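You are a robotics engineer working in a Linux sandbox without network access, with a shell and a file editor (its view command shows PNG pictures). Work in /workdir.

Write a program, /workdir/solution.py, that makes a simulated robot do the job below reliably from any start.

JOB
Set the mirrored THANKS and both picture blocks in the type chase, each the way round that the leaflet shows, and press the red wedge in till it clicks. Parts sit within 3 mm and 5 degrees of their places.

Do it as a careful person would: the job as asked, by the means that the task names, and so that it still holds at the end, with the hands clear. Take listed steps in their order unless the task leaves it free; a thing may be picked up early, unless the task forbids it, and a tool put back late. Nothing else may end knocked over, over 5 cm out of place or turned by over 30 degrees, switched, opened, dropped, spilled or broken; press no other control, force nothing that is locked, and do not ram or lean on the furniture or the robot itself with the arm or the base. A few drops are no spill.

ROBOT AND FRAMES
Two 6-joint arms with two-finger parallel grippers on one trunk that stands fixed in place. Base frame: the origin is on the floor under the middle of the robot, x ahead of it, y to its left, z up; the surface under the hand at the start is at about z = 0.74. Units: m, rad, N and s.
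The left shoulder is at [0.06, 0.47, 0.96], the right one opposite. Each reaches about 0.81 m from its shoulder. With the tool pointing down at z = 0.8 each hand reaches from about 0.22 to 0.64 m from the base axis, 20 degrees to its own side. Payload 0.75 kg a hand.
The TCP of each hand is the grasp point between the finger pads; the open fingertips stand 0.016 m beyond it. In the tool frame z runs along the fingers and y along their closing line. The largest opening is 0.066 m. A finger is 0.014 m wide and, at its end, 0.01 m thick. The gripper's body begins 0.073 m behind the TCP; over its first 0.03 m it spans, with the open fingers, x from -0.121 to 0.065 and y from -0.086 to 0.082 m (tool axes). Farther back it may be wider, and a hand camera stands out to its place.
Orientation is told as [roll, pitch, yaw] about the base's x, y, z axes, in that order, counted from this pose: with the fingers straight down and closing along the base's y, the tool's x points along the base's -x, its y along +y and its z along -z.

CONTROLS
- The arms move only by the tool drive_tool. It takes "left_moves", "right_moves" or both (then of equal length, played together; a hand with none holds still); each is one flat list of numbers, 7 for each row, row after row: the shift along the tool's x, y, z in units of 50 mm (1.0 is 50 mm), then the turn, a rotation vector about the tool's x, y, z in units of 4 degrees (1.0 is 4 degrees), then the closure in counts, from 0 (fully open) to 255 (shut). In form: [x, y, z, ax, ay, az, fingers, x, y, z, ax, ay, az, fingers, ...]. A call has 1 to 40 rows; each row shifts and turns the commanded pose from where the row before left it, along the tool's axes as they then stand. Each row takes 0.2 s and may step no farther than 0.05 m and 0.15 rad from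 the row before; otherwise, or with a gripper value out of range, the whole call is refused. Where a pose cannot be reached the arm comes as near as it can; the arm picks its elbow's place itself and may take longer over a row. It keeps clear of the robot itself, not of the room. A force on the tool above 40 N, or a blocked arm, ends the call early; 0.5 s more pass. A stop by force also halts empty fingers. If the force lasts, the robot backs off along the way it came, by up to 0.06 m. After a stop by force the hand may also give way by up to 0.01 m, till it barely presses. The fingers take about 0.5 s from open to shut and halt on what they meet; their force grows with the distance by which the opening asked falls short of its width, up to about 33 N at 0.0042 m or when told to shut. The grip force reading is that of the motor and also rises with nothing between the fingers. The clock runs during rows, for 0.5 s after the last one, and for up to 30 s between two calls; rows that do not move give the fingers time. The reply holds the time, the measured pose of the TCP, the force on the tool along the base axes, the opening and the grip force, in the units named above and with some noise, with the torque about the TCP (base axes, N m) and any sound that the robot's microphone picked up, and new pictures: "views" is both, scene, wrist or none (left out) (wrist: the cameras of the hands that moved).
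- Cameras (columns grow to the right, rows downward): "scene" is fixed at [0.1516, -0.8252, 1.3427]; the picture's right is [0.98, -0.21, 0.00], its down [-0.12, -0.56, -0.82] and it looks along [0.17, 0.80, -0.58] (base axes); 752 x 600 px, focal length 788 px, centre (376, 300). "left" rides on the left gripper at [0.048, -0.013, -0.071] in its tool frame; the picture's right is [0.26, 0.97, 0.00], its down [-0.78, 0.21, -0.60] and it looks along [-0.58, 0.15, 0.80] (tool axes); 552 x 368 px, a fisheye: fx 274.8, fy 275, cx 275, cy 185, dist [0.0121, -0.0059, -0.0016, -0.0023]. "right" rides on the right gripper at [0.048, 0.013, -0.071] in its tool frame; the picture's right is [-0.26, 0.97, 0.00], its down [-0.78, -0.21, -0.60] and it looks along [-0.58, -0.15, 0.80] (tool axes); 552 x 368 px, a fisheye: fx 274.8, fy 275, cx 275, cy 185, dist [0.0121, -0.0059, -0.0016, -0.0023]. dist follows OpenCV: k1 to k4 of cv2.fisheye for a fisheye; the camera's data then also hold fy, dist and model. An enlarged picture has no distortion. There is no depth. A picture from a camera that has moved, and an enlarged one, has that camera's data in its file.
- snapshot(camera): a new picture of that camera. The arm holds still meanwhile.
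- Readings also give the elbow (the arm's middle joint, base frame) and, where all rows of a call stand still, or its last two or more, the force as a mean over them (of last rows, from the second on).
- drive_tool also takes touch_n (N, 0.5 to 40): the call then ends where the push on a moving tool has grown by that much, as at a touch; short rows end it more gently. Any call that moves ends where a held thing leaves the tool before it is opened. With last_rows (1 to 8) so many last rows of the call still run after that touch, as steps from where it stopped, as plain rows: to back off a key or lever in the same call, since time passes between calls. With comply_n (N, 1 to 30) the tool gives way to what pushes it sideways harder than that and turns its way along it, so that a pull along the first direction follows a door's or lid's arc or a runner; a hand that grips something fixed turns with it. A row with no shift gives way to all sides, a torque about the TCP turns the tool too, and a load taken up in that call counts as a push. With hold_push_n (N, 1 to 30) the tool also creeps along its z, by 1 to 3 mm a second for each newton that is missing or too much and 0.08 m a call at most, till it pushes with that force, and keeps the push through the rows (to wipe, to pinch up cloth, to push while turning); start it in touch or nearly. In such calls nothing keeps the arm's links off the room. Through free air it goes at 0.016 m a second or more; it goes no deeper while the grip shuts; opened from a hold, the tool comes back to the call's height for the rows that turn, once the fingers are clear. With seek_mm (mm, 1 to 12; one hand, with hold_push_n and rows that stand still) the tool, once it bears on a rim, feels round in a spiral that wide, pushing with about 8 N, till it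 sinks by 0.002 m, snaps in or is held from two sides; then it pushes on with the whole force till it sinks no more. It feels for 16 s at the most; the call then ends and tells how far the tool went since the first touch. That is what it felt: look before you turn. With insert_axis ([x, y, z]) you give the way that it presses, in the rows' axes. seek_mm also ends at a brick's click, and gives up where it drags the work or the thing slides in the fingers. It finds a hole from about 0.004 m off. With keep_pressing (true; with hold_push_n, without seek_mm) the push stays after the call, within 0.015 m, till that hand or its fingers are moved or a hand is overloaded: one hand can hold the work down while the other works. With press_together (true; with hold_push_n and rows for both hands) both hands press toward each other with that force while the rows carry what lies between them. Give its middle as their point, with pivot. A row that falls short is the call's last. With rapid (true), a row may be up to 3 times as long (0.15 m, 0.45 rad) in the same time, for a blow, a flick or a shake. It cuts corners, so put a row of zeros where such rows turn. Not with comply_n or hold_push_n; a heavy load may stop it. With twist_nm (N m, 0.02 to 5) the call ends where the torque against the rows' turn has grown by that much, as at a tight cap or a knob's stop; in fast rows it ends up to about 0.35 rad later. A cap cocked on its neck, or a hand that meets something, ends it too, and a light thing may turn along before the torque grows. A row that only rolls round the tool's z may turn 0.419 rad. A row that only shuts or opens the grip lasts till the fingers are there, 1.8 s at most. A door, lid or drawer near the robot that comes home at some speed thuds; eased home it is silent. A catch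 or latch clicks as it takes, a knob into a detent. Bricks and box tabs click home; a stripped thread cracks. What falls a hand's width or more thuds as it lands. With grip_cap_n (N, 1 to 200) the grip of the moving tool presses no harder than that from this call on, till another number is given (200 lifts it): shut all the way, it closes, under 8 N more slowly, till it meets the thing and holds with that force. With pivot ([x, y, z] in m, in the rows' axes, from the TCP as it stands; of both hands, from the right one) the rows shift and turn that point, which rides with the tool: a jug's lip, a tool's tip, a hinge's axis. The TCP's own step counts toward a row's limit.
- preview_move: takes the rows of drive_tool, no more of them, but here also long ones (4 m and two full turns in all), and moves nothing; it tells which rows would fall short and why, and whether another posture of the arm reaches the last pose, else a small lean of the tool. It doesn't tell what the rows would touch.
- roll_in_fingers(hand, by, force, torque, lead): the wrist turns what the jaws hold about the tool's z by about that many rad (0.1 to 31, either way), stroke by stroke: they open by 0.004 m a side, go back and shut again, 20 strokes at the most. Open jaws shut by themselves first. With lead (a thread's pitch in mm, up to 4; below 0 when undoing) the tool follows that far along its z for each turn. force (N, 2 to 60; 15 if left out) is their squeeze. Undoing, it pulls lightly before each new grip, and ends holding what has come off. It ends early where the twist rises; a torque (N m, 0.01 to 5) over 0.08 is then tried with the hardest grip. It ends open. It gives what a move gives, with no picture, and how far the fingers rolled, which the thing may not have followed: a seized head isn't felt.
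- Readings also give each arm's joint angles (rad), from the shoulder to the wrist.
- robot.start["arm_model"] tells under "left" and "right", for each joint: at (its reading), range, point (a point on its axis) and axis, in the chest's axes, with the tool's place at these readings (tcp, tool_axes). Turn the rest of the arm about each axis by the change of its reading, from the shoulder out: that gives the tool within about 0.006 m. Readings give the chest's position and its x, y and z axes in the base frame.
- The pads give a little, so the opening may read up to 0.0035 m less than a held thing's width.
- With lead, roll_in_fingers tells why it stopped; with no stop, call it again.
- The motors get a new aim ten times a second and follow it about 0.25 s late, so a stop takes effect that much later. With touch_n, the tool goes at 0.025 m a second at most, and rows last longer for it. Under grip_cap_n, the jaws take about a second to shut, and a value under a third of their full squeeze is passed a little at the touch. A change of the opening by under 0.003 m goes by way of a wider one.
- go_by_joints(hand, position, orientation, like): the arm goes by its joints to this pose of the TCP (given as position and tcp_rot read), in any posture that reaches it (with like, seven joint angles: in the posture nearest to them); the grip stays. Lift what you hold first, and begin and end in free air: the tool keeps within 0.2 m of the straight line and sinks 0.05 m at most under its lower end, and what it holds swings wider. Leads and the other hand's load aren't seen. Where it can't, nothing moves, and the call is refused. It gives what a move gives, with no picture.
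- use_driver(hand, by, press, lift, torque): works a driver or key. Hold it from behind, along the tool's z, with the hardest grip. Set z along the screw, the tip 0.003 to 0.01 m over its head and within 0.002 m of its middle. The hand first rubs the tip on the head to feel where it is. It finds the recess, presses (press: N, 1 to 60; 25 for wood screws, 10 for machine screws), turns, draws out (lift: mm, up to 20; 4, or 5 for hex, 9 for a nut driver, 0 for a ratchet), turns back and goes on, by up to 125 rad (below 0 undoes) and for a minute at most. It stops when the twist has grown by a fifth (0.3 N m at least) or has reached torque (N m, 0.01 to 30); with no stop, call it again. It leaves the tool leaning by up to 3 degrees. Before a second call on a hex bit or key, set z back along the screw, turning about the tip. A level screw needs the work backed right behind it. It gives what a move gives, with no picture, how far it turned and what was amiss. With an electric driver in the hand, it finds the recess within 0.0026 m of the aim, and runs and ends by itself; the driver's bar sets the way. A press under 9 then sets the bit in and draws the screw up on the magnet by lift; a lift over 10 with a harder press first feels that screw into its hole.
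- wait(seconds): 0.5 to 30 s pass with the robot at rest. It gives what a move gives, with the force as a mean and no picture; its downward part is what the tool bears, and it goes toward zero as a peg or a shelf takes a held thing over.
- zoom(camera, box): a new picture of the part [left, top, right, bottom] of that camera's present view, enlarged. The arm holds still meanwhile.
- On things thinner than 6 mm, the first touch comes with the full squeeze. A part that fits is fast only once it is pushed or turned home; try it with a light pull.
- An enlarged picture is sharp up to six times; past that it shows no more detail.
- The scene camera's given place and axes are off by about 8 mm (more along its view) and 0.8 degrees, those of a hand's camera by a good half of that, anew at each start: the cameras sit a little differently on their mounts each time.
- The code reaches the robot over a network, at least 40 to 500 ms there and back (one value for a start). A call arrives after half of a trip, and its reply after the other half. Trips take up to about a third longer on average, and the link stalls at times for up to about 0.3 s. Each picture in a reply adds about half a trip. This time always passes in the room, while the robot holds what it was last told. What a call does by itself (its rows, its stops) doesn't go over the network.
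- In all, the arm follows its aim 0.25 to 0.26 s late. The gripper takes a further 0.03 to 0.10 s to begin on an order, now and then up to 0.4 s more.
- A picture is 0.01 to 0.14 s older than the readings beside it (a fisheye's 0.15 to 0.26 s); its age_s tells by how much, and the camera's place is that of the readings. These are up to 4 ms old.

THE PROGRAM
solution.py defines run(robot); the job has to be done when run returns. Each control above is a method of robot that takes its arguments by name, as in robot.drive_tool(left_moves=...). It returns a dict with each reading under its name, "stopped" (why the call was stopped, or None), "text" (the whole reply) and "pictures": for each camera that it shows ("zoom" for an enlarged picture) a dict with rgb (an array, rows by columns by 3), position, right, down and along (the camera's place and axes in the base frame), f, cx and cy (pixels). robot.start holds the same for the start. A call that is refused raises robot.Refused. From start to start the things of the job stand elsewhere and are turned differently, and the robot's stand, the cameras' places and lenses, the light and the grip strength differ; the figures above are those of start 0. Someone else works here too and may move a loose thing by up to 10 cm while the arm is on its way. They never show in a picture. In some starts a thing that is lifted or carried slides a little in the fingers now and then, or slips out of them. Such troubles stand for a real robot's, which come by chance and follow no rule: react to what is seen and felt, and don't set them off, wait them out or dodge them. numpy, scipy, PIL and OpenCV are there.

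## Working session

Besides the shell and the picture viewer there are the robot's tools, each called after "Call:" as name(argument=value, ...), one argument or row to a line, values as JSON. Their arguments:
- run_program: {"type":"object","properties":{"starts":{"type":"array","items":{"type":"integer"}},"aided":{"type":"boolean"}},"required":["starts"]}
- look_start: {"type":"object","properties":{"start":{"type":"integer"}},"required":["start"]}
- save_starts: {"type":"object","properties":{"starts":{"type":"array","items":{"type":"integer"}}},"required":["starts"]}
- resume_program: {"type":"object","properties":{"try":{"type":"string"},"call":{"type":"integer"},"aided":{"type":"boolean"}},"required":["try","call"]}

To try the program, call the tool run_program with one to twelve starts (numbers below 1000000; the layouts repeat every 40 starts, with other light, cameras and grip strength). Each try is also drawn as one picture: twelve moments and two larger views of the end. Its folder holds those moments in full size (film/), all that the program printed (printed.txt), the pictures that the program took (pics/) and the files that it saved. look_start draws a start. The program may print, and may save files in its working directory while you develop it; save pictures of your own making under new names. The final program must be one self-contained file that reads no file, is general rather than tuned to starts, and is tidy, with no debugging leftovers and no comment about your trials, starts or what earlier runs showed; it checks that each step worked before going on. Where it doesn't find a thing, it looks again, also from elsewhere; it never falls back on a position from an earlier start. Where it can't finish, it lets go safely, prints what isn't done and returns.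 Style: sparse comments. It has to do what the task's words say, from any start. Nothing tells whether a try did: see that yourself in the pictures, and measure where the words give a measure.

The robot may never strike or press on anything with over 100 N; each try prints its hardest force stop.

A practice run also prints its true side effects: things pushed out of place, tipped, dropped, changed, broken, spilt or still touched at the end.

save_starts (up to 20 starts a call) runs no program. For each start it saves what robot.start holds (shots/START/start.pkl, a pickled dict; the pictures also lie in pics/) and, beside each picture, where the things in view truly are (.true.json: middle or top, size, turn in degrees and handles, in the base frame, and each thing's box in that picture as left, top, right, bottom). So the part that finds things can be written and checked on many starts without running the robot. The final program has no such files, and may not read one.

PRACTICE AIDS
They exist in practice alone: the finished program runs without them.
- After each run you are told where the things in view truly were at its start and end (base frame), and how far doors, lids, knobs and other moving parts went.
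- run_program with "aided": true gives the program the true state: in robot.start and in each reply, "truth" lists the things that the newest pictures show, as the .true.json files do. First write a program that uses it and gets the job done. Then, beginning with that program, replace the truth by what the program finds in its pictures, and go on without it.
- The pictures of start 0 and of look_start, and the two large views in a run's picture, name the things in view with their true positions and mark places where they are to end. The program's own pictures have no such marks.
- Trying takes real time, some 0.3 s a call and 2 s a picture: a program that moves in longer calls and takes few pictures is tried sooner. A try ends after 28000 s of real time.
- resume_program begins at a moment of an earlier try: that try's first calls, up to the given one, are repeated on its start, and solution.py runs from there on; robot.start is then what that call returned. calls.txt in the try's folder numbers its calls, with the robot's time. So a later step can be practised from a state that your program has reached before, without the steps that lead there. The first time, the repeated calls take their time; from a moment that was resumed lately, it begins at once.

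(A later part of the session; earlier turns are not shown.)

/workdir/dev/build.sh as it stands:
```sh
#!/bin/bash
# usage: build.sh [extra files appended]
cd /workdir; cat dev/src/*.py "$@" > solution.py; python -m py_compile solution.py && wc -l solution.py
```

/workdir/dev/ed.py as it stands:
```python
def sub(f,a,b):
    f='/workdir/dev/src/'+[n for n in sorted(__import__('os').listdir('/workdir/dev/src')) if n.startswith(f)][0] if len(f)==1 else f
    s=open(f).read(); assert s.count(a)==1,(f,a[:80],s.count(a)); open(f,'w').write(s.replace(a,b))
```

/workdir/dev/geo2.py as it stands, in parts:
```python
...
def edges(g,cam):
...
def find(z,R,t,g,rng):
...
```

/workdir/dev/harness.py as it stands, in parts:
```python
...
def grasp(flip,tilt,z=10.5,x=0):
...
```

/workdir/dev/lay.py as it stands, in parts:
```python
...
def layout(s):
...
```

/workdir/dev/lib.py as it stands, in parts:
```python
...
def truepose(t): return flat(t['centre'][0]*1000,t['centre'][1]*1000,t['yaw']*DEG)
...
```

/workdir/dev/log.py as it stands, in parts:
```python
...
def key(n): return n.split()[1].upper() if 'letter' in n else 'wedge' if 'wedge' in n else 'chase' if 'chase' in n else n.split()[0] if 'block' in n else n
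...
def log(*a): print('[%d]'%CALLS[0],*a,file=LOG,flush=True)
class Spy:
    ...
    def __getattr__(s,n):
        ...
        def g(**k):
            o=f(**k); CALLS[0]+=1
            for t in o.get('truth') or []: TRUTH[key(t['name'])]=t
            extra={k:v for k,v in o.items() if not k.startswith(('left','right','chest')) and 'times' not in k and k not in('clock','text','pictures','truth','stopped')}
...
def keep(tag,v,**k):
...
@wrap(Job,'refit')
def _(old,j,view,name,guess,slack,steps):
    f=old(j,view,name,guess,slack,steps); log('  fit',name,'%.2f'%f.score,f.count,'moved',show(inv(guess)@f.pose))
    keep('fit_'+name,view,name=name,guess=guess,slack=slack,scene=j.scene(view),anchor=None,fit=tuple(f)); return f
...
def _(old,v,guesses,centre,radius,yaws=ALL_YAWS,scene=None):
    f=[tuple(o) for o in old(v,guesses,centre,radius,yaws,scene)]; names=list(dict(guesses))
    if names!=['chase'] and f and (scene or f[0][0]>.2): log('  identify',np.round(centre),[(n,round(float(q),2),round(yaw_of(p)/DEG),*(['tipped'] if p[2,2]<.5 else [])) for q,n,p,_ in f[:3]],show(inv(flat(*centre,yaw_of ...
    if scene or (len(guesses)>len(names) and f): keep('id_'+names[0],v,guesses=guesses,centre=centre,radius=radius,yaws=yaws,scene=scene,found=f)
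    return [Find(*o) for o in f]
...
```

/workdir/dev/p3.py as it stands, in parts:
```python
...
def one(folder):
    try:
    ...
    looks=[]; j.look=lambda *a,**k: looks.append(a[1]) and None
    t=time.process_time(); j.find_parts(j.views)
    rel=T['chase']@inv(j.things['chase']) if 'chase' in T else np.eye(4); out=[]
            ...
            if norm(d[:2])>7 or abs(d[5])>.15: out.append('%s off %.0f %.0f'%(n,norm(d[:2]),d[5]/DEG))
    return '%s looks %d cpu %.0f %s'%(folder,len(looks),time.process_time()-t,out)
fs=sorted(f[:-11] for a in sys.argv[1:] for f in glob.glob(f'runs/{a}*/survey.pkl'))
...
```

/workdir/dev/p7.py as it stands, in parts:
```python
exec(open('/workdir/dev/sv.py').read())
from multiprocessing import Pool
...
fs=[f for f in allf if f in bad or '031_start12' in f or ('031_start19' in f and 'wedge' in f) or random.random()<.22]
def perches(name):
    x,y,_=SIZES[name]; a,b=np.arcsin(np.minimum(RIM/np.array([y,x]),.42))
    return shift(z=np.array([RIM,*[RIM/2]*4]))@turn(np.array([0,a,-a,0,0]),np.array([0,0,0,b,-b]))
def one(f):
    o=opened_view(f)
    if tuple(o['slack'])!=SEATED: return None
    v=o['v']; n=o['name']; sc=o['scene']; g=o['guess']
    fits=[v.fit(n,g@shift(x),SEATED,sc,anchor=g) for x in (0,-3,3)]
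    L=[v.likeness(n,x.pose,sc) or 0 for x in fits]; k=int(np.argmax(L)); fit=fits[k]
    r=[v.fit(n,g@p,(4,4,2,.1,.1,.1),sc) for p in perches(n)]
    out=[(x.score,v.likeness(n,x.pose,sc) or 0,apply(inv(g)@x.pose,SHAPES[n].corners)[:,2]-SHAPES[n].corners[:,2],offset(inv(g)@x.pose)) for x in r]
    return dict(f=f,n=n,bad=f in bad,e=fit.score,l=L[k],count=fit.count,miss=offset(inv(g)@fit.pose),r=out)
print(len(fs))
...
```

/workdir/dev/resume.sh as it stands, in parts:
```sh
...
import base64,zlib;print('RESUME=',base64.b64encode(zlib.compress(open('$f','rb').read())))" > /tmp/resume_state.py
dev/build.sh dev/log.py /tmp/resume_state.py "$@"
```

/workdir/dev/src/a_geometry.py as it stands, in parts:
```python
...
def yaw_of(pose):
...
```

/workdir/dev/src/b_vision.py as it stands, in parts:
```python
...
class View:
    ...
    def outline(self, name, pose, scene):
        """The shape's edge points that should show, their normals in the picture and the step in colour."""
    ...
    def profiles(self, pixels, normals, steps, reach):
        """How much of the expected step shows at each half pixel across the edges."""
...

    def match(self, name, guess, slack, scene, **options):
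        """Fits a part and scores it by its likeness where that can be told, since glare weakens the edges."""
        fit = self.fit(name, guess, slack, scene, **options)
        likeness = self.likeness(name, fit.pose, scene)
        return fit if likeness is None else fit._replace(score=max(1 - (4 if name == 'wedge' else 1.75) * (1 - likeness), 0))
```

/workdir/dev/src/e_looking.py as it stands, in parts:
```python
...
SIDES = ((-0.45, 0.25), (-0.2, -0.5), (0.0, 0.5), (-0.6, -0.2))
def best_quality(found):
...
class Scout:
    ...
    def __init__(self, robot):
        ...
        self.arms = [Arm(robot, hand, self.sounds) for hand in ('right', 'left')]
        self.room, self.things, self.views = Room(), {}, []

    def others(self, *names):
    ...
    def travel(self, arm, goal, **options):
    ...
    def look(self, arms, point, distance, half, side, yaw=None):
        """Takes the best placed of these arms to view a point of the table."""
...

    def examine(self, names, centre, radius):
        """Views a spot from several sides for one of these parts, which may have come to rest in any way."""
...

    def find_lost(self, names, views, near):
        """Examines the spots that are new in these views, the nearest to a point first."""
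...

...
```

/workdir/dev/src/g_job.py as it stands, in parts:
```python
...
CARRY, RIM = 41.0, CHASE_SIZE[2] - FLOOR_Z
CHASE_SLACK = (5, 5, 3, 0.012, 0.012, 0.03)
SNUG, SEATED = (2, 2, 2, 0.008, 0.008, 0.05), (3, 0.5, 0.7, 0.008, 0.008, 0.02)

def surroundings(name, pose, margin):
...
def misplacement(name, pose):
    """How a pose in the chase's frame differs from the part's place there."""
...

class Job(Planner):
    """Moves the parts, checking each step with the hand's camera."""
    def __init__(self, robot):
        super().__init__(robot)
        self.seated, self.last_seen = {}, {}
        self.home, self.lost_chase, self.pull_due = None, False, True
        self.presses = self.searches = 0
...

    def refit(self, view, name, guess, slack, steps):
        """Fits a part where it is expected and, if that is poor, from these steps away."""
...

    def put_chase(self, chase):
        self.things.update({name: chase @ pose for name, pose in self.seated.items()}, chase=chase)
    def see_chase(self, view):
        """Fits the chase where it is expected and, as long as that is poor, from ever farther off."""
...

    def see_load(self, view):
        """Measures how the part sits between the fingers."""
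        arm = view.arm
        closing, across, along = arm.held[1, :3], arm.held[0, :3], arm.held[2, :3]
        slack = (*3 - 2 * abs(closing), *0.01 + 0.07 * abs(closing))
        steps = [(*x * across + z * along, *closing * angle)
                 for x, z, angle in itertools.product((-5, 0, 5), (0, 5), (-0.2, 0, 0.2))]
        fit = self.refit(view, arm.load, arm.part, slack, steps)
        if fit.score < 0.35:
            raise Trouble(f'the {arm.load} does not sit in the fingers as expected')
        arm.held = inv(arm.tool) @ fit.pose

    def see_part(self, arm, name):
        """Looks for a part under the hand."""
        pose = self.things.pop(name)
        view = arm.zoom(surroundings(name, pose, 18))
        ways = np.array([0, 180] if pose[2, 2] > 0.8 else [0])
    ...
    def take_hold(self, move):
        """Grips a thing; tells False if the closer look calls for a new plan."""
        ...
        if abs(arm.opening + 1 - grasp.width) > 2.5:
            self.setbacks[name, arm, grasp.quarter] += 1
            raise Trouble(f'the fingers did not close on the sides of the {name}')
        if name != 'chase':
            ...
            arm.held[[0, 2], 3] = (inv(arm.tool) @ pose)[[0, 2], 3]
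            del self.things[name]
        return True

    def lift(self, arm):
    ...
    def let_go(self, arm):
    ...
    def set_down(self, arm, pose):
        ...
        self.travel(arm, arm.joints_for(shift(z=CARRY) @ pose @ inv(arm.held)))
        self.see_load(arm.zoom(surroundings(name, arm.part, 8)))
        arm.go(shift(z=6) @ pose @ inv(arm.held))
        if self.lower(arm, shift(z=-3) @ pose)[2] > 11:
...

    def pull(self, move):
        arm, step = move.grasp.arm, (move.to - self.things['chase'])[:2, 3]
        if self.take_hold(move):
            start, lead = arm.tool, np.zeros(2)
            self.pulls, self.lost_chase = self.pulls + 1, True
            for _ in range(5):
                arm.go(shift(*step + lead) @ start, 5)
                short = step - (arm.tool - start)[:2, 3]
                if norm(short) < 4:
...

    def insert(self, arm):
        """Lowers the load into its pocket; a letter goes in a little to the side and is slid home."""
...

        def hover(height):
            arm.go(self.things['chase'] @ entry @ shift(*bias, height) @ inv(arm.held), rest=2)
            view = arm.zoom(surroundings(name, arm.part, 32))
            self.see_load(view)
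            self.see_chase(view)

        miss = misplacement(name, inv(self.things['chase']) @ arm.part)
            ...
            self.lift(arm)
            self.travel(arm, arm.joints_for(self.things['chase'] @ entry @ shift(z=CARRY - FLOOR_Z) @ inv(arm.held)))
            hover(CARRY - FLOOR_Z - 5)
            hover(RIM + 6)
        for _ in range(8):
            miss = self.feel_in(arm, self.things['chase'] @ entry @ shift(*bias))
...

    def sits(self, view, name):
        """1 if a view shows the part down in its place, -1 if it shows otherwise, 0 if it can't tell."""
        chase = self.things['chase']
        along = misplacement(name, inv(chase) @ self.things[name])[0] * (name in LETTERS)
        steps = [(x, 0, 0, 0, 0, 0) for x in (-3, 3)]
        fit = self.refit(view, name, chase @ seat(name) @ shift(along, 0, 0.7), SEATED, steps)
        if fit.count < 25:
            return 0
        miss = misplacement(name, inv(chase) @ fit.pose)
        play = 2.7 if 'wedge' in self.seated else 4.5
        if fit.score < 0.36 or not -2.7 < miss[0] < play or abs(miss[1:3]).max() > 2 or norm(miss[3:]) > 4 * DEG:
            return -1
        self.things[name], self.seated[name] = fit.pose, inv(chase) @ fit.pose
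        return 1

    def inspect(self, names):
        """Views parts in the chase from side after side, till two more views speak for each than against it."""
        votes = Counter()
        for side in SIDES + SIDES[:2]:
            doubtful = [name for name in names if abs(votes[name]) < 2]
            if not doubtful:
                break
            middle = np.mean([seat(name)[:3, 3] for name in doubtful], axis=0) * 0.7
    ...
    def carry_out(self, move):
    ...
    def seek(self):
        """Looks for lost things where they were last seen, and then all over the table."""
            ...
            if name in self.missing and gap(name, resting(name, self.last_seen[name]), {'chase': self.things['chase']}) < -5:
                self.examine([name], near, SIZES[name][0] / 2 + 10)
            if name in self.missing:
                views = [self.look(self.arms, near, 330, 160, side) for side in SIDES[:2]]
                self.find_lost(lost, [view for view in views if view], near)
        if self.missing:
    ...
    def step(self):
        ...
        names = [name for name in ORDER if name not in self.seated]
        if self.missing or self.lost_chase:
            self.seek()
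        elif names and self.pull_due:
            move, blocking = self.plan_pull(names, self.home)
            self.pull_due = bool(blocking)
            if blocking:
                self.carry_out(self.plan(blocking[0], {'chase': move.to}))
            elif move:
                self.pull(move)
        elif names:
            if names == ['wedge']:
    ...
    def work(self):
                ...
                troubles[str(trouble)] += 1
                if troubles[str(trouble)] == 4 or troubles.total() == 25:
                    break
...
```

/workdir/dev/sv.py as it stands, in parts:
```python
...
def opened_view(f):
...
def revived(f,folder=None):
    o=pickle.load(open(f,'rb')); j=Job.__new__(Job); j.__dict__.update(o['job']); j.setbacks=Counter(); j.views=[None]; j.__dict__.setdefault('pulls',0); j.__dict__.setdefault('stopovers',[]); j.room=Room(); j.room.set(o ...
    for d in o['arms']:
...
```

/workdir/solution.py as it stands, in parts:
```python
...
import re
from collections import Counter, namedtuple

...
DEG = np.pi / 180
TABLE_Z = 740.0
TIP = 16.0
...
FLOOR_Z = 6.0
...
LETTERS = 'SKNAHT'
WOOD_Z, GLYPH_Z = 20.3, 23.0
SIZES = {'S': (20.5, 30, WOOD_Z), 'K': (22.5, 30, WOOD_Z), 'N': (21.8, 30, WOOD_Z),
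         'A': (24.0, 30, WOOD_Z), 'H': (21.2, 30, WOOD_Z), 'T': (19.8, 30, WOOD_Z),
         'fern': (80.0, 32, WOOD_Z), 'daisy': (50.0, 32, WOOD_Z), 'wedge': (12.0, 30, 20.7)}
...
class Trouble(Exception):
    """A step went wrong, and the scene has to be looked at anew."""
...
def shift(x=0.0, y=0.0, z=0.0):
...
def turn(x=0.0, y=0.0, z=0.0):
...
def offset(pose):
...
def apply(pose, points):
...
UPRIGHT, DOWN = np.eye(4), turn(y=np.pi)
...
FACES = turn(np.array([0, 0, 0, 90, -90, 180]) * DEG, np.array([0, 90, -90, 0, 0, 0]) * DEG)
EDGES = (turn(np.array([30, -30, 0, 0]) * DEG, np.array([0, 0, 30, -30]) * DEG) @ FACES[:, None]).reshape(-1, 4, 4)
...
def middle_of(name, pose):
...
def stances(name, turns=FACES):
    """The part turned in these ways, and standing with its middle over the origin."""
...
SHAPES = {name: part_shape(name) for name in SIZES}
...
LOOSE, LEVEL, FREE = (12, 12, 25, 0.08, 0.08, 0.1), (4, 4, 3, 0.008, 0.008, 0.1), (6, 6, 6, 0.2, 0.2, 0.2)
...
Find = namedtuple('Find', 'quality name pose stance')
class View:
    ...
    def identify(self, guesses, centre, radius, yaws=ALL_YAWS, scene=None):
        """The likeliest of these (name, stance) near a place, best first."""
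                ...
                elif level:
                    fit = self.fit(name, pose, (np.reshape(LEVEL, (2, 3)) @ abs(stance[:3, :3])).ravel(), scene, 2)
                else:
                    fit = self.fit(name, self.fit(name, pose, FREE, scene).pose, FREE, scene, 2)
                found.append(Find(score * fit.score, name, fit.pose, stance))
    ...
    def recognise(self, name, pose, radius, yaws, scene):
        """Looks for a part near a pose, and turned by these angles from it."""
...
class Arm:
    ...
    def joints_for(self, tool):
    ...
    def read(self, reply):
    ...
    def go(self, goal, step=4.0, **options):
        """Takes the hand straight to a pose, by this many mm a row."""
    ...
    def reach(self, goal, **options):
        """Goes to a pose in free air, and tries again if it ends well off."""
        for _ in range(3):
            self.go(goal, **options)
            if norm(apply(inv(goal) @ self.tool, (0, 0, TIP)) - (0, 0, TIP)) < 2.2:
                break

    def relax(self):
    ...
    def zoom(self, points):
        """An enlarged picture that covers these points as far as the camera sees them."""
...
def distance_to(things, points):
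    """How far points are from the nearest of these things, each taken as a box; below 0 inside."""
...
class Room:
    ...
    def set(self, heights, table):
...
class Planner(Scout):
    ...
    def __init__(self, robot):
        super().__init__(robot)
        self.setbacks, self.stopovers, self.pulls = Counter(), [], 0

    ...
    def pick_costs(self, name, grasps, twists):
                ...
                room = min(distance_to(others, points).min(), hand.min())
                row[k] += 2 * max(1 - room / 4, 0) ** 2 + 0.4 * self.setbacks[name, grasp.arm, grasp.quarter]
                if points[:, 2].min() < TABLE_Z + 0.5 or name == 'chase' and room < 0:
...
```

```bash
cd /workdir && cp -r dev/src dev/src_old5 && python - <<'EOF'
exec(open('dev/ed.py').read())
sub('b','''    def match(self, name, guess, slack, scene, **options):
        """Fits a part and scores it by its likeness where that can be told, since glare weakens the edges."""
        fit = self.fit(name, guess, slack, scene, **options)
        likeness = self.likeness(name, fit.pose, scene)
        return fit if likeness is None else fit._replace(score=max(1 - (4 if name == 'wedge' else 1.75) * (1 - likeness), 0))
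''','''    def match(self, name, guess, slack, scene, reach=3.0):
        """Fits a part, and scores it mainly by its likeness where that can be told."""
        fit = self.fit(name, guess, slack, scene, reach)
        likeness = self.likeness(name, fit.pose, scene)
        if likeness is None:
            return fit
        return fit._replace(score=max((1 + fit.score) / 2 - (2 if name == 'wedge' else 1) * (1 - likeness), 0))
''')
sub('b',"fit = self.fit(name, pose, (np.reshape(LEVEL, (2, 3))","fit = self.match(name, pose, (np.reshape(LEVEL, (2, 3))")
sub('b',"fit = self.fit(name, self.fit(name, pose, FREE, scene).pose, FREE, scene, 2)","fit = self.match(name, self.fit(name, pose, FREE, scene).pose, FREE, scene, 2)")

sub('c','''        """Goes to a pose in free air, and tries again if it ends well off."""
        for _ in range(3):
            self.go(goal, **options)
            if norm(apply(inv(goal) @ self.tool, (0, 0, TIP)) - (0, 0, TIP)) < 2.2:
                break
''','''        """Goes to a pose in free air, and tries again as long as it is well off."""
        for _ in range(3):
            miss = offset(shift(z=-TIP) @ inv(goal) @ self.tool @ shift(z=TIP))
            if norm(miss[:3]) > 2.2 or norm(miss[3:]) > 0.04:
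                self.go(goal, **options)
''')

sub('e',"self.room, self.things, self.views = Room(), {}, []","self.room, self.things, self.seated, self.views = Room(), {}, {}, []")
s=open('dev/src/e_looking.py').read()
a=s.index('    def examine'); b=s.index('    def find_lost')
s=s[:a]+'''    def examine(self, lost, centre, radius):
        """Views a spot from several sides: for any loose part face up, then for a lost one lying otherwise."""
        base = shift(z=10 * (distance_to({'chase': self.things['chase']}, np.r_[centre, TABLE_Z + 5]) < 0))
        views = [self.look(self.arms, centre, 170, radius + 45, side) for side in SIDES[:3]]
        views = [(view, self.scene(view)) for view in views if view]
        loose = [name for name in SIZES if name not in self.seated and SIZES[name][0] < 4 * radius]
        best = Find(0.27, None, None, None)
        for names, turns, enough in ((loose, FACES[:1], 0.33), (lost, FACES[1:], 0.55), (lost, EDGES, 1)):
            guesses = [(name, stance) for name in names for stance in base @ stances(name, turns)]
            for view, scene in views[:2]:
                for one in view.identify(guesses, centre, max(12, radius - 10), scene=scene)[:4]:
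                    if distance_to(self.others('chase'), middle_of(one.name, one.pose)) > 2:
                        seen = [other.recognise(one.name, one.pose, 8, [0], around) for other, around in views]
                        quality = np.mean([best_quality(found) for found in seen])
                        best = max(best, one._replace(quality=quality), key=lambda find: find.quality)
            if best.quality > enough:
                break
        if best.name:
            self.things[best.name] = best.pose

'''+s[b:]
open('dev/src/e_looking.py','w').write(s)

sub('f',"0.4 * self.setbacks[name, grasp.arm, grasp.quarter]","0.4 * self.setbacks[name][grasp.arm, grasp.quarter] ** 2")
sub('f',"self.setbacks, self.stopovers, self.pulls = Counter(), [], 0","self.setbacks, self.stopovers, self.pulls = defaultdict(Counter), [], 0")
sub('a',"from collections import Counter, namedtuple","from collections import Counter, defaultdict, namedtuple\nfrom contextlib import suppress")

sub('g',"self.seated, self.last_seen = {}, {}\n        self.home, self.lost_chase, self.pull_due = None, False, True","self.last_seen, self.home, self.lost_chase, self.pull_due = {}, None, False, True")
sub('g',"SNUG, SEATED = (2, 2, 2, 0.008, 0.008, 0.05), (3, 0.5, 0.7, 0.008, 0.008, 0.02)","SNUG, SEATED, PERCHED = (2, 2, 2, 0.008, 0.008, 0.05), (3, 0.5, 0.7, 0.008, 0.008, 0.02), (4, 4, 2, 0.1, 0.1, 0.1)")
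s=open('dev/src/g_job.py').read()
a=s.index('    def refit'); b=s.index('    def put_chase')
s=s[:a]+'''    def refit(self, view, name, slack, *stages):
        """Fits a part from one set of guesses after another, till the fit is good."""
        scene, fits = self.scene(view), []
        for guesses in stages:
            fits += [view.match(name, guess, slack, scene) for guess in guesses]
            fit = max(fits, key=lambda fit: fit.score * min(fit.count, 80))
            if fit.score > 0.65:
                break
        return fit

'''+s[b:]
a=s.index('    def see_load'); b=s.index('    def see_part')
s=s[:a]+'''    def see_load(self, view):
        """Measures how the part sits between the fingers, where it may have slid or swung."""
        arm = view.arm

        def slipped(*choices):
            x, z, angle = np.reshape(np.meshgrid(*choices), (3, -1))
            return arm.tool @ shift(x, 0, z + TIP - 4) @ turn(y=angle) @ shift(z=4 - TIP) @ arm.held

        closing = abs(arm.held[1, :3])
        fit = self.refit(view, arm.load, (*3 - 2 * closing, *0.01 + 0.07 * closing), [arm.part],
                         slipped((-5, 0, 5), (0, 5), (-0.2, 0, 0.2)), slipped((-3, 3), (0, 5), (-0.7, -0.45, 0.45, 0.7)))
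        if fit.score < 0.35:
            raise Trouble(f'the {arm.load} does not sit in the fingers as expected')
        arm.held = inv(arm.tool) @ fit.pose

'''+s[b:]
a=s.index('    def sits'); b=s.index('    def inspect')
s=s[:a]+'''    def sits(self, view, name):
        """1 if a view shows the part down in its place, -1 if it shows otherwise, 0 if it can't tell."""
        chase, scene = self.things['chase'], self.scene(view)
        along = misplacement(name, inv(chase) @ self.things[name])[0] * (name in LETTERS)
        place = chase @ seat(name) @ shift(along, 0, 0.7)
        fit = self.refit(view, name, SEATED, [place], place @ shift(x=[-3, 3]))
        if fit.count < 25 or view.likeness(name, place, scene) is None:
            return 0
        rivals = [view.match(name, perch, PERCHED, scene) for perch in place @ perches(name)]
        if fit.score < 0.25 or not self.in_place(name, fit.pose) or any(
                rival.score > fit.score + 0.04 and rise(name, inv(place) @ rival.pose) > 3.5 for rival in rivals):
            return -1
        self.things[name], self.seated[name] = fit.pose, inv(chase) @ fit.pose
        return 1

    def in_place(self, name, pose):
        """Till the wedge closes the row, the letters may stand a little apart."""
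        miss = misplacement(name, inv(self.things['chase']) @ pose)
        play = 4.5 if name in LETTERS and not self.clicked else 2.7
        return -2.7 < miss[0] < play and abs(miss[1:3]).max() < 2 and norm(miss[3:]) < 4 * DEG

'''+s[b:]
open('dev/src/g_job.py','w').write(s)
sub('g','''class Job(Planner):''','''def perches(name):
    """Steps from a part's place to poses in which it rides on the rim: level, or with one side up."""
    pitch, roll = np.arcsin(np.minimum(RIM / np.array(SIZES[name][:2]), 0.42))
    return shift(z=RIM / np.array([1, 2, 2, 2, 2])) @ turn([0, roll, -roll, 0, 0], [0, 0, 0, pitch, -pitch])


def rise(name, step):
    """How far a step lifts the part's highest-going corner."""
    return (apply(step, SHAPES[name].corners) - SHAPES[name].corners)[:, 2].max()


class Job(Planner):''')
sub('g',"""            self.setbacks[name, arm, grasp.quarter] += 1
""","")
sub('g',"""        self.see_load(arm.zoom(surroundings(name, arm.part, 8)))
        arm.go(shift(z=6)""","""        with suppress(Trouble):
            self.see_load(arm.zoom(surroundings(name, arm.part, 8)))
        arm.go(shift(z=6)""")
sub('g','''        def hover(height):
            arm.go(self.things['chase'] @ entry @ shift(*bias, height) @ inv(arm.held), rest=2)
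            view = arm.zoom(surroundings(name, arm.part, 32))
            self.see_load(view)
            self.see_chase(view)
''','''        def above(height):
            return self.things['chase'] @ entry @ shift(*bias, height) @ inv(arm.held)

        def hover(height):
            arm.go(above(height), rest=2)
            view = arm.zoom(surroundings(name, arm.part, 32))
            self.see_load(view)
            self.see_chase(view)
            if self.strain([Grasp(arm, UPRIGHT, 0, 0, 0)], above(0)[None]).min() == np.inf:
                raise Trouble(f'the {name} has swung too far in the fingers')
            arm.reach(above(height))
''')
sub('g',"""            self.travel(arm, arm.joints_for(self.things['chase'] @ entry @ shift(z=CARRY - FLOOR_Z) @ inv(arm.held)))
            hover(CARRY - FLOOR_Z - 5)
            hover(RIM + 6)
""","""            self.travel(arm, arm.joints_for(above(CARRY - FLOOR_Z)))
            hover(GLYPH_Z + 8)
            hover(GLYPH_Z + 4 if name in LETTERS and not slid or name == 'wedge' else RIM + 6)
""")
sub('g',"""            hover(RIM + 6)
        else:""","""            hover(max(miss[2], RIM) + 6)
        else:""")
sub('g','''        if self.take_hold(move):
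            if move.to is None:
                self.insert(move.grasp.arm)
            else:
                self.set_down(move.grasp.arm, move.to)
''','''        arm, setbacks = move.grasp.arm, self.setbacks[move.name]
        try:
            if not self.take_hold(move):
                return
            if move.name == 'chase':
                self.pull(arm, move.to)
            elif move.to is None:
                self.insert(arm)
            else:
                self.set_down(arm, move.to)
                setbacks.clear()
        except Trouble:
            setbacks[arm, move.grasp.quarter] += 1
            raise
''')
s=open('dev/src/g_job.py').read()
a=s.index('    def pull'); b=s.index('    def insert')
s=s[:a]+'''    def pull(self, arm, pose):
        """Slides the gripped chase over the table, leading by as much as the soft arm falls short."""
        start, step, lead = arm.tool, (pose - self.things['chase'])[:2, 3], np.zeros(2)
        self.pulls, self.lost_chase = self.pulls + 1, True
        for _ in range(5):
            arm.go(shift(*step + lead) @ start, 5)
            short = step - (arm.tool - start)[:2, 3]
            if norm(short) < 4:
                break
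            lead = np.clip(lead + 0.7 * short, -30, 30)
        self.put_chase(shift(*step - short) @ self.things['chase'])
        self.let_go(arm)

'''+s[b:]
open('dev/src/g_job.py','w').write(s)
sub('g','''        if self.missing or self.lost_chase:
            self.seek()
        elif names and self.pull_due:
            move, blocking = self.plan_pull(names, self.home)
            self.pull_due = bool(blocking)
            if blocking:
                self.carry_out(self.plan(blocking[0], {'chase': move.to}))
            elif move:
                self.pull(move)
''','''        if self.missing or self.lost_chase:
            self.seek()
        elif 'wedge' in self.seated and set(names) & set(LETTERS):
            self.carry_out(self.plan('wedge', {'chase': self.things['chase']}))
        elif names and self.pull_due:
            move, blocking = self.plan_pull(names, self.home)
            self.pull_due = bool(move)
            if move:
                self.carry_out(self.plan(blocking[0], {'chase': move.to}) if blocking else move)
''')
sub('g',"""            del self.things[name]
""","""            del self.things[name]
            self.seated.pop(name, None)
""")
sub('g',"""                self.examine([name], near, SIZES[name][0] / 2 + 10)
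""","""                self.examine([name], near, SIZES[name][0] / 2 + 10)
                if name in self.things and self.in_place(name, self.things[name]):
                    self.seated[name] = inv(self.things['chase']) @ self.things[name]
""")
sub('g',"troubles[str(trouble)] == 4","troubles[str(trouble)] == 5")
sub('dev/log.py','''def _(old,j,view,name,guess,slack,steps):
    f=old(j,view,name,guess,slack,steps);''','''def _(old,j,view,name,slack,*stages):
    guess=stages[0][0]; f=old(j,view,name,slack,*stages);''')
sub('dev/log.py',"j.setbacks=Counter()","j.setbacks=defaultdict(Counter)")
sub('dev/sv.py',"j.setbacks=Counter()","j.setbacks=defaultdict(Counter)")
sub('dev/log.py',"""            o=f(**k); CALLS[0]+=1
""","""            if time.process_time()>900: raise RuntimeError('CPU cap')
            o=f(**k); CALLS[0]+=1
""")
sub('dev/log.py',"if scene or (len(guesses)>len(names) and f): keep(","if scene and len(yaws)>1: keep(")
sub('dev/log.py',"if names!=['chase'] and f and (scene or f[0][0]>.2): log(","if names!=['chase'] and f and (scene or f[0][0]>.2): log(")
EOF
dev/build.sh dev/log.py; python -m pyflakes solution.py 2>/dev/null | head
```

```text
1766 solution.py
```

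```bash
cd /workdir && cat > dev/p9.py <<'EOF'
exec(open('/workdir/dev/sv.py').read())
from multiprocessing import Pool
items=[]
for d in sorted(glob.glob('runs/0[23]*_start*')):
    if d[5:8]<'025': continue
    T={key(n):t for n,t in layout(int(d.split('start')[1])%40).items()}
    for f in sorted(glob.glob(d+'/d/*_id_H.pkl')):
        if 'H' in T: items.append((f,truepose(T['H'])))
    for f in sorted(glob.glob(d+'/d/*_fit_H.pkl')): items.append((f,None))
def bar(v,pose,sc):
    # edges across the glyph's y: crossbar against the ends of the legs
    local,normals,steps,scale=v.outline('H',pose,sc)
    pixels=v.pixels(apply(pose,local))
    places,strength=v.profiles(pixels,normals,steps,0.8*scale)
    w=np.maximum(strength-0.5*strength.max(1,keepdims=True),0)+1e-9
    found=(w*places).sum(1)/w.sum(1)
    per=((v.pixels(apply(pose,local+(0,1,0)))-pixels)*normals).sum(1)
    across=abs(per)>.5*scale; y=local[:,1]; mm=found/np.where(across,per,1)
    g=[across&(abs(y-c)<.05) for c in (3.4,-3,12.5,-12.5)]
    if min(k.sum() for k in g)<2: return np.nan
    m=[np.median(mm[k]) for k in g]
    return (m[0]+m[1]-m[2]-m[3])/2+.2
def one(it):
    f,T=it; o=opened_view(f); v=o['v']; sc=o['scene']
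    if T is None:
        p=o['fit'][0]@turn(z=np.pi*('031_start22' in f)); kind='seat' if tuple(o['slack'])==SEATED else 'load'
    else:
        if not o['found']: return
        p=o['found'][0][2]; kind='pick'
        if norm(p[:2,3]-T[:2,3])>15 or p[2,2]<.9 or abs(np.sin(yaw_of(inv(T)@p)))>.1: return
        if (inv(T)@p)[0,0]<0: p=p@turn(z=np.pi)
    fits=[v.fit('H',p@turn(z=w),SNUG,sc,1.0) for w in (0,np.pi)]
    return f,kind,fits[0].score-fits[1].score,bar(v,fits[0].pose,sc),-bar(v,fits[1].pose,sc)
with Pool(2) as p: R=[r for r in p.map(one,items,10) if r]
for k in ('pick','load','seat'):
    a=np.array([r[2:] for r in R if r[1]==k]); print(k,len(a),'nan',np.isnan(a).sum(0),'wrong',(a<0).sum(0)); print(np.nanpercentile(a,[0,5,25,50,75,95,100],axis=0).T.round(3))
print([(r[0][5:24],*np.round(r[2:],3).tolist()) for r in R if r[1]=='pick' and not min(r[2:])>0.003])
EOF
time OMP_NUM_THREADS=1 timeout 580 python dev/p9.py
```

```text
pick 47 nan [ 0 32 33] wrong [5 2 2]
[[-0.01 -0.01  0.01  0.02  0.02  0.04  0.04]
 [-0.03 -0.01  0.05  0.21  0.23  0.38  0.41]
 [-0.04 -0.02  0.05  0.2   0.23  0.37  0.4 ]]
load 98 nan [ 0 37 45] wrong [15  6 14]
[[-0.02 -0.01  0.01  0.01  0.02  0.04  0.1 ]
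 [-0.21 -0.14  0.04  0.09  0.23  0.52  0.65]
 [-0.22 -0.15 -0.    0.06  0.18  0.37  0.43]]
seat 161 nan [ 0 79 84] wrong [58  3 10]
[[-0.11 -0.06 -0.01  0.01  0.03  0.07  0.2 ]
 [-0.26  0.06  0.17  0.24  0.31  0.4   0.58]
 [-0.16 -0.07  0.09  0.17  0.23  0.32  0.39]]
[('026_start15/d/0199_', 0.001, 0.044, 0.044), ('026_start6/d/0163_i', -0.003, nan, nan), ('026_start6/d/0165_i', -0.005, nan, nan), ('026_start8/d/0209_i', -0.005, nan, nan), ('029_start5/d/0062_i', 0.002, nan, nan), ('030_start26/d/0189_', 0.002, nan, nan), ('030_start29/d/0215_', 0.003, nan, nan), ('031_start22/d/0191_', -0.008, -0.005, -0.007), ('031_start22/d/0193_', -0.008, -0.034, -0.035), ('031_start24/d/0191_', 0.001, 0.039, 0.041)]
real	0m41.012s
user	1m15.986s
sys	0m2.667s
```

```bash
cd /workdir && cat > dev/p10.py <<'EOF'
exec(open('/workdir/dev/sv.py').read())
from multiprocessing import Pool
import random; random.seed(0)
fs=[f for f in sorted(glob.glob('runs/0[23]*/d/*_id_*.pkl')) if f[5:8]>='029']
def one(f):
    o=opened_view(f); v=o['v']
    if 'guesses' not in o or len(o['guesses'])>1 or not o['scene']: return
    r=v.identify(o['guesses'],o['centre'],o['radius'],o['yaws'],o['scene'])
    return f[5:-4],best_quality(r),max([x[0] for x in o['found']],default=0),o['guesses'][0][1][2,2]
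with Pool(2) as p: R=[r for r in p.map(one,fs,5) if r]
R=[r for r in R if r[3]>.9]
print(len(R),np.percentile([r[1:3] for r in R],[0,2,5,25,50,75,100],axis=0).T)
for r in sorted(R,key=lambda r:r[1])[:25]: print(r[0],'%.2f %.2f'%r[1:3])
for f in ('runs/031_start19/d/0139_id_K.pkl','runs/031_start20/d/0149_id_N.pkl','runs/031_start19/d/0141_id_K.pkl'):
    o=opened_view(f); t=time.process_time(); r=o['v'].identify([(n,UPRIGHT) for n in LETTERS],o['centre'],14,scene=o['scene']); print([(x.name,round(x.quality,2)) for x in r],time.process_time()-t)
EOF
time OMP_NUM_THREADS=1 timeout 580 python dev/p10.py
```

```text
270 [[0.   0.   0.23 0.65 0.71 0.74 0.84]
 [0.   0.   0.36 0.61 0.67 0.71 0.88]]
029_start12/d/0193_id_H 0.00 0.00
029_start21/d/0092_id_K 0.00 0.00
031_start12/d/0796_id_N 0.00 0.05
031_start12/d/0836_id_N 0.00 0.05
031_start12/d/0926_id_N 0.00 0.06
031_start19/d/0128_id_K 0.00 0.00
031_start20/d/0137_id_N 0.00 0.00
031_start27/d/0111_id_K 0.00 0.00
031_start27/d/0121_id_K 0.00 0.19
031_start30/d/0220_id_T 0.00 0.00
031_start31/d/0193_id_H 0.00 0.00
031_start19/d/0191_id_K 0.07 0.33
031_start19/d/0189_id_K 0.07 0.26
031_start30/d/0230_id_T 0.10 0.15
031_start12/d/0286_id_fern 0.40 0.41
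031_start32/d/0272_id_fern 0.45 0.40
029_start9/d/0061_id_S 0.45 0.49
029_start9/d/0089_id_K 0.46 0.50
029_start9/d/0247_id_fern 0.47 0.43
031_start12/d/0320_id_fern 0.48 0.43
031_start27/d/0084_id_S 0.49 0.52
031_start19/d/0450_id_K 0.50 0.48
029_start9/d/0163_id_A 0.50 0.57
031_start27/d/0333_id_daisy 0.52 0.52
029_start17/d/0286_id_fern 0.52 0.49
[('K', np.float64(0.61)), ('K', np.float64(0.08)), ('N', np.float64(0.07)), ('H', np.float64(0.06)), ('N', np.float64(0.06)), ('H', np.float64(0.04))] 5.262575243
[('N', np.float64(0.54)), ('N', np.float64(0.52)), ('H', np.float64(0.33)), ('H', np.float64(0.3)), ('K', np.float64(0.13)), ('T', np.float64(0.06))] 4.597824237999999
[('K', np.float64(0.48)), ('H', np.float64(0.22)), ('H', np.float64(0.19)), ('N', np.float64(0.15)), ('N', np.float64(0.13)), ('S', np.float32(0.0))] 4.932310005
real	1m54.272s
user	3m20.600s
sys	0m4.932s
```

```bash
cd /workdir && sed -i 's/^    t=time.process_time(); j.find_parts(j.views)/    Q={}; ti=j.take_in\n    def spy(found):\n        for o in found: Q.setdefault(o.name,[]).append(round(float(o.quality),2))\n        ti(found)\n    j.take_in=spy; t=time.process_time(); j.find_parts(j.views)/; s/time.process_time()-t,out)/time.process_time()-t,out)+" "+" ".join("%s%s"%(n[0],sorted(Q.get(n,[]))[:-3:-1]) for n in SIZES)/' dev/p3.py && OMP_NUM_THREADS=1 timeout 570 python dev/p3.py 031 030_start14 030_start26 030_start29 029_start12 029_start9 029_start5
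```

```text
runs/029_start12 looks 12 cpu 47 ['MISSING S'] S[0.15, 0.11] K[0.51, 0.5] N[0.42, 0.42] A[0.55, 0.51] H[0.62, 0.61] T[0.59, 0.13] f[0.36, 0.22] d[0.54, 0.39] w[0.55, 0.55]
runs/029_start5 looks 0 cpu 45 [] S[0.59, 0.55] K[0.57, 0.43] N[0.65, 0.65] A[0.75, 0.15] H[0.66, 0.64] T[0.78, 0.2] f[0.66] d[0.61, 0.53] w[0.58, 0.58]
runs/029_start9 looks 0 cpu 56 ['H off 2 179'] S[0.72, 0.63] K[0.68, 0.21] N[0.64, 0.63] A[0.45, 0.42] H[0.67, 0.66] T[0.73, 0.18] f[0.79] d[0.55, 0.42] w[0.5, 0.5]
runs/030_start14 looks 0 cpu 41 [] S[0.6, 0.55] K[0.7, 0.21] N[0.68, 0.67] A[0.72, 0.1] H[0.69, 0.67] T[0.66, 0.4] f[0.67] d[0.61, 0.21] w[0.73, 0.73]
runs/030_start26 looks 0 cpu 40 [] S[0.61, 0.53] K[0.67, 0.25] N[0.62, 0.62] A[0.75, 0.08] H[0.68, 0.67] T[0.71, 0.19] f[0.8] d[0.7, 0.21] w[0.68, 0.68]
runs/030_start29 looks 0 cpu 50 [] S[0.57, 0.55] K[0.62, 0.23] N[0.43, 0.42] A[0.71, 0.08] H[0.6, 0.6] T[0.65, 0.34] f[0.61] d[0.6, 0.18] w[0.56, 0.56]
runs/031_start12 looks 12 cpu 60 ['MISSING S'] S[0.2, 0.17] K[0.53, 0.52] N[0.43, 0.42] A[0.53, 0.49] H[0.6, 0.59] T[0.62, 0.13] f[0.37, 0.36] d[0.54, 0.39] w[0.53, 0.53]
runs/031_start19 looks 0 cpu 35 [] S[0.64, 0.59] K[0.65, 0.27] N[0.72, 0.72] A[0.64, 0.15] H[0.67, 0.65] T[0.75, 0.18] f[0.69] d[0.57, 0.23] w[0.56, 0.56]
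runs/031_start20 looks 0 cpu 38 [] S[0.59, 0.53] K[0.63, 0.26] N[0.56, 0.56] A[0.71, 0.07] H[0.56, 0.54] T[0.65, 0.18] f[0.54] d[0.71, 0.13] w[0.53, 0.53]
runs/031_start22 looks 0 cpu 47 ['H off 2 180'] S[0.65, 0.6] K[0.71, 0.29] N[0.6, 0.59] A[0.66, 0.22] H[0.57, 0.55] T[0.63, 0.4] f[0.72] d[0.76, 0.2] w[0.64, 0.64]
runs/031_start23 looks 0 cpu 59 [] S[0.57, 0.52] K[0.53, 0.22] N[0.56, 0.56] A[0.56, 0.14] H[0.71, 0.69] T[0.75, 0.43] f[0.63] d[0.57, 0.54] w[0.77, 0.77]
runs/031_start24 looks 0 cpu 54 ['H off 2 180'] S[0.62, 0.54] K[0.62, 0.27] N[0.64, 0.63] A[0.73, 0.12] H[0.68, 0.68] T[0.73, 0.42] f[0.72, 0.46] d[0.73, 0.17] w[0.7, 0.7]
runs/031_start27 looks 0 cpu 39 [] S[0.57, 0.53] K[0.62, 0.3] N[0.68, 0.68] A[0.59, 0.12] H[0.77, 0.76] T[0.76, 0.43] f[0.75] d[0.57, 0.17] w[0.65, 0.65]
runs/031_start30 looks 0 cpu 61 ['H off 1 180'] S[0.6, 0.54] K[0.42, 0.24] N[0.62, 0.6] A[0.38, 0.14] H[0.69, 0.68] T[0.74, 0.4] f[0.73, 0.28] d[0.48, 0.18] w[0.66, 0.66]
runs/031_start31 looks 0 cpu 45 [] S[0.55, 0.52] K[0.61, 0.21] N[0.56, 0.55] A[0.62, 0.12] H[0.82, 0.81] T[0.8, 0.2] f[0.77] d[0.69, 0.23] w[0.55, 0.55]
runs/031_start32 looks 0 cpu 41 ['H off 2 179'] S[0.63, 0.57] K[0.65, 0.28] N[0.6, 0.6] A[0.63, 0.11] H[0.63, 0.61] T[0.7, 0.39] f[0.56] d[0.67, 0.54] w[0.65, 0.65]
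```

```bash
cd /workdir && ls && wc -l dev/src/* && cat dev/build.sh && cat dev/log.py
```

```text
__pycache__
dev
pics
runs
shots
solution.py
start0
v
  238 dev/src/a_geometry.py
  250 dev/src/b_vision.py
  223 dev/src/c_arm.py
  120 dev/src/d_room.py
  226 dev/src/e_looking.py
  184 dev/src/f_planning.py
  414 dev/src/g_job.py
 1655 total
#!/bin/bash
# usage: build.sh [extra files appended]
cd /workdir; cat dev/src/*.py "$@" > solution.py; python -m py_compile solution.py && wc -l solution.py


# ================================================================ development logging
import pickle, time, os, traceback, base64, zlib
np.set_printoptions(precision=2,suppress=True,linewidth=200)
def key(n): return n.split()[1].upper() if 'letter' in n else 'wedge' if 'wedge' in n else 'chase' if 'chase' in n else n.split()[0] if 'block' in n else n
def show(p): return ' '.join('%.1f'%v for v in offset(p)*[1,1,1,57.3,57.3,57.3])
LOG=open('log.txt','w'); CALLS=[0]; NV=[0]; TRUTH={}
def log(*a): print('[%d]'%CALLS[0],*a,file=LOG,flush=True)
class Spy:
    def __init__(s,r): s.r=r; s.start=r.start; s.Refused=r.Refused
    def __getattr__(s,n):
        f=getattr(s.r,n)
        def g(**k):
            if time.process_time()>900: raise RuntimeError('CPU cap')
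            o=f(**k); CALLS[0]+=1
            for t in o.get('truth') or []: TRUTH[key(t['name'])]=t
            extra={k:v for k,v in o.items() if not k.startswith(('left','right','chest')) and 'times' not in k and k not in('clock','text','pictures','truth','stopped')}
            extra.pop('stops so far',0)
            if o.get('stopped') or extra: log('   REPLY',o.get('stopped'),{k:v for k,v in extra.items() if 'stopped' not in k})
            elif any(w in o['text'] for w in ('click','thud','sound')): log('   TEXT',o['text'])
            return o
        return g
def draw(v,items,scene={}):
    im=v.rgb.copy()
    for n,p in items.items():
        l=v.outline(n,p,{**scene,**items})[0]
        for u in v.pixels(apply(p,l)): cv2.circle(im,(int(u[0]*8),int(u[1]*8)),6,(0,255,0),-1,cv2.LINE_AA,3)
    return im
def pack(v): return (v.arm.hand,v.q,v.camera,dict(rgb=cv2.imencode('.png',v.rgb)[1],f=v.focal,cx=v.centre[0]+.35,cy=v.centre[1]+.35))
def keep(tag,v,**k):
    NV[0]+=1; os.makedirs('d',exist_ok=True); pickle.dump(dict(view=pack(v),truth=dict(TRUTH),**k),open('d/%04d_%s.pkl'%(CALLS[0],tag),'wb'))
def wrap(cls,name):
    def deco(f):
        old=getattr(cls,name); setattr(cls,name,lambda self,*a,**k:f(old,self,*a,**k))
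    return deco
@wrap(Job,'refit')
def _(old,j,view,name,slack,*stages):
    guess=stages[0][0]; f=old(j,view,name,slack,*stages); log('  fit',name,'%.2f'%f.score,f.count,'moved',show(inv(guess)@f.pose))
    keep('fit_'+name,view,name=name,guess=guess,slack=slack,scene=j.scene(view),anchor=None,fit=tuple(f)); return f
@wrap(Job,'see_chase')
def _(old,j,view):
    guess,scene,fits,fit=j.things['chase'],j.scene(view),[],view.fit
    def spy(*a,**k): fits.append(fit(*a,**k)); return fits[-1]
    view.fit=spy
    try: old(j,view)
    finally:
        del view.fit; f=max(fits,key=lambda f:f.score*f.worst); log('  fit chase %.2f %.2f'%(f.score,f.worst),f.count,'n%d'%len(fits),'moved',show(inv(guess)@f.pose))
        keep('fit_chase',view,name='chase',guess=guess,slack=CHASE_SLACK,scene=scene,anchor=levelled(guess),fit=tuple(f))
@wrap(View,'identify')
def _(old,v,guesses,centre,radius,yaws=ALL_YAWS,scene=None):
    f=[tuple(o) for o in old(v,guesses,centre,radius,yaws,scene)]; names=list(dict(guesses))
    if names!=['chase'] and f and (scene or f[0][0]>.2): log('  identify',np.round(centre),[(n,round(float(q),2),round(yaw_of(p)/DEG),*(['tipped'] if p[2,2]<.5 else [])) for q,n,p,_ in f[:3]],show(inv(flat(*centre,yaw_of(f[0][2])))@f[0][2]) if f else '')
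    if scene and len(yaws)>1: keep('id_'+names[0],v,guesses=guesses,centre=centre,radius=radius,yaws=yaws,scene=scene,found=f)
    return [Find(*o) for o in f]
@wrap(Job,'take_hold')
def _(old,j,m):
    g=m.grasp; log('MOVE %s %.1f %s q%d t%d%s%s'%(m.name,m.cost,g.arm.hand[0],g.quarter,round(g.tilt/DEG),' skew%d'%(np.arcsin(np.sin(yaw_of(m.twist)))/DEG) if abs(np.sin(yaw_of(m.twist)))>.1 else '',' ->%d,%d'%tuple(m.to[:2,3]) if m.to is not None else ''),'from',np.round(j.things[m.name][:2,3]),'cpu',round(time.process_time()))
    try: return old(j,m)
    finally: log('  opening %.1f'%g.arm.opening,show(g.pose@g.arm.held) if g.arm.load else '')
@wrap(Job,'feel_in')
def _(old,j,arm,goal):
    go=arm.go
    def spy(*r,**k): go(*r,**k); log('    sweep' if k.get('push') else '    down',show(inv(goal)@arm.part),arm.force)
    arm.go=spy; log('    from',show(inv(goal)@arm.part),arm.force,'bias',(inv(j.things['chase']@seat(arm.load))@goal)[:2,3])
    try: return old(j,arm,goal)
    finally: del arm.go
@wrap(Job,'press')
def _(old,j,arm):
    fo=arm.follow; goal=j.things['chase']@seat('wedge')
    def spy(*r,**k): o=fo(*r,**k); log('    press',apply(inv(goal)@arm.tool,(0,0,TIP)),arm.force,arm.opening); return o
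    arm.follow=spy
    try: return old(j,arm)
    finally: del arm.follow
@wrap(Job,'sits')
def _(old,j,view,name):
    o=old(j,view,name); log('  RESULT',name,misplacement(name,inv(j.things['chase'])@j.things[name])*[1,1,1,57.3,57.3,57.3],('unseen','ok','BAD')[o]); return o
def state(j):
    return dict(job={k:v for k,v in j.__dict__.items() if k not in('robot','arms','room','views','setbacks')},room=(j.room.heights.astype(np.float16),j.room.inland>0),
      arms=[{k:({a:(b if a!='rgb' else b.shape) for a,b in v.items()} if k=='lens' else {a:b for a,b in v.items() if a not in('pictures','truth')} if k=='reply' else v) for k,v in a.__dict__.items() if k!='robot'} for a in j.arms],calls=CALLS[0])
def revive(o,robot):
    j=Job.__new__(Job); j.__dict__.update(o['job']); j.robot=robot; j.setbacks=defaultdict(Counter); j.views=[None]; j.__dict__.setdefault('pulls',0); j.__dict__.setdefault('stopovers',[]); j.__dict__.setdefault('sounds',[]); j.room=Room(); j.room.set(o['room'][0].astype(float),o['room'][1]); j.arms=[]
    for d in o['arms']:
        a=Arm.__new__(Arm); a.adrift=False; a.trim=np.zeros(6); a.reading_bias=np.eye(4); a.__dict__.update(d); a.robot=robot; a.sounds=j.sounds; a.lens['rgb']=np.zeros(a.lens['rgb'],np.uint8); j.arms.append(a)
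    CALLS[0]=o['calls']; return j
@wrap(Job,'step')
def _(old,j):
    os.makedirs('s',exist_ok=True); j.views and pickle.dump(state(j),open('s/%04d.pkl'%CALLS[0],'wb'))
    try: return old(j)
    except Trouble as t: log('TROUBLE',t); raise
def dump(job,name='survey.pkl'):
    r=job.arms[0].robot
    o=dict(start={k:v for k,v in r.start.items() if k!='pictures'},lens=r.start['pictures'],things=job.things,found=None,
      arms={a.hand:(a.mount,a.errors) for a in job.arms},views=[(v.arm.hand,v.q,dict(rgb=v.rgb,f=v.focal,cx=v.centre[0]+.35,cy=v.centre[1]+.35)) for v in job.views])
    pickle.dump(o,open(name,'wb'))
@wrap(Job,'survey')
def _(old,j):
    try: old(j)
    finally: dump(j); log('surveyed, missing',j.missing,'cpu',round(time.process_time()))
TRACK=[]
@wrap(Arm,'follow')
def _(old,a,path,**k):
    q0,aim0=a.q,a.aim; o=old(a,path,**k) or True; TRACK.append(dict(call=CALLS[0],hand=a.hand,q0=q0,aim0=aim0,q=a.q,aim=a.aim,target=path[-1],heading=a.heading,force=a.force,ok=o,who=[f.name for f in traceback.extract_stack()[-9:]],J=a.jacobian(a.q,(0,0,26)))); return o
RESUME=None
_run=run
def run(robot):
    try:
        if RESUME: revive(pickle.loads(zlib.decompress(base64.b64decode(RESUME))),Spy(robot)).work()
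        else: _run(Spy(robot))
    except Exception: log(traceback.format_exc()); print(traceback.format_exc()[-600:])
    pickle.dump(TRACK,open('track.pkl','wb')); log('END cpu',round(time.process_time()))
```

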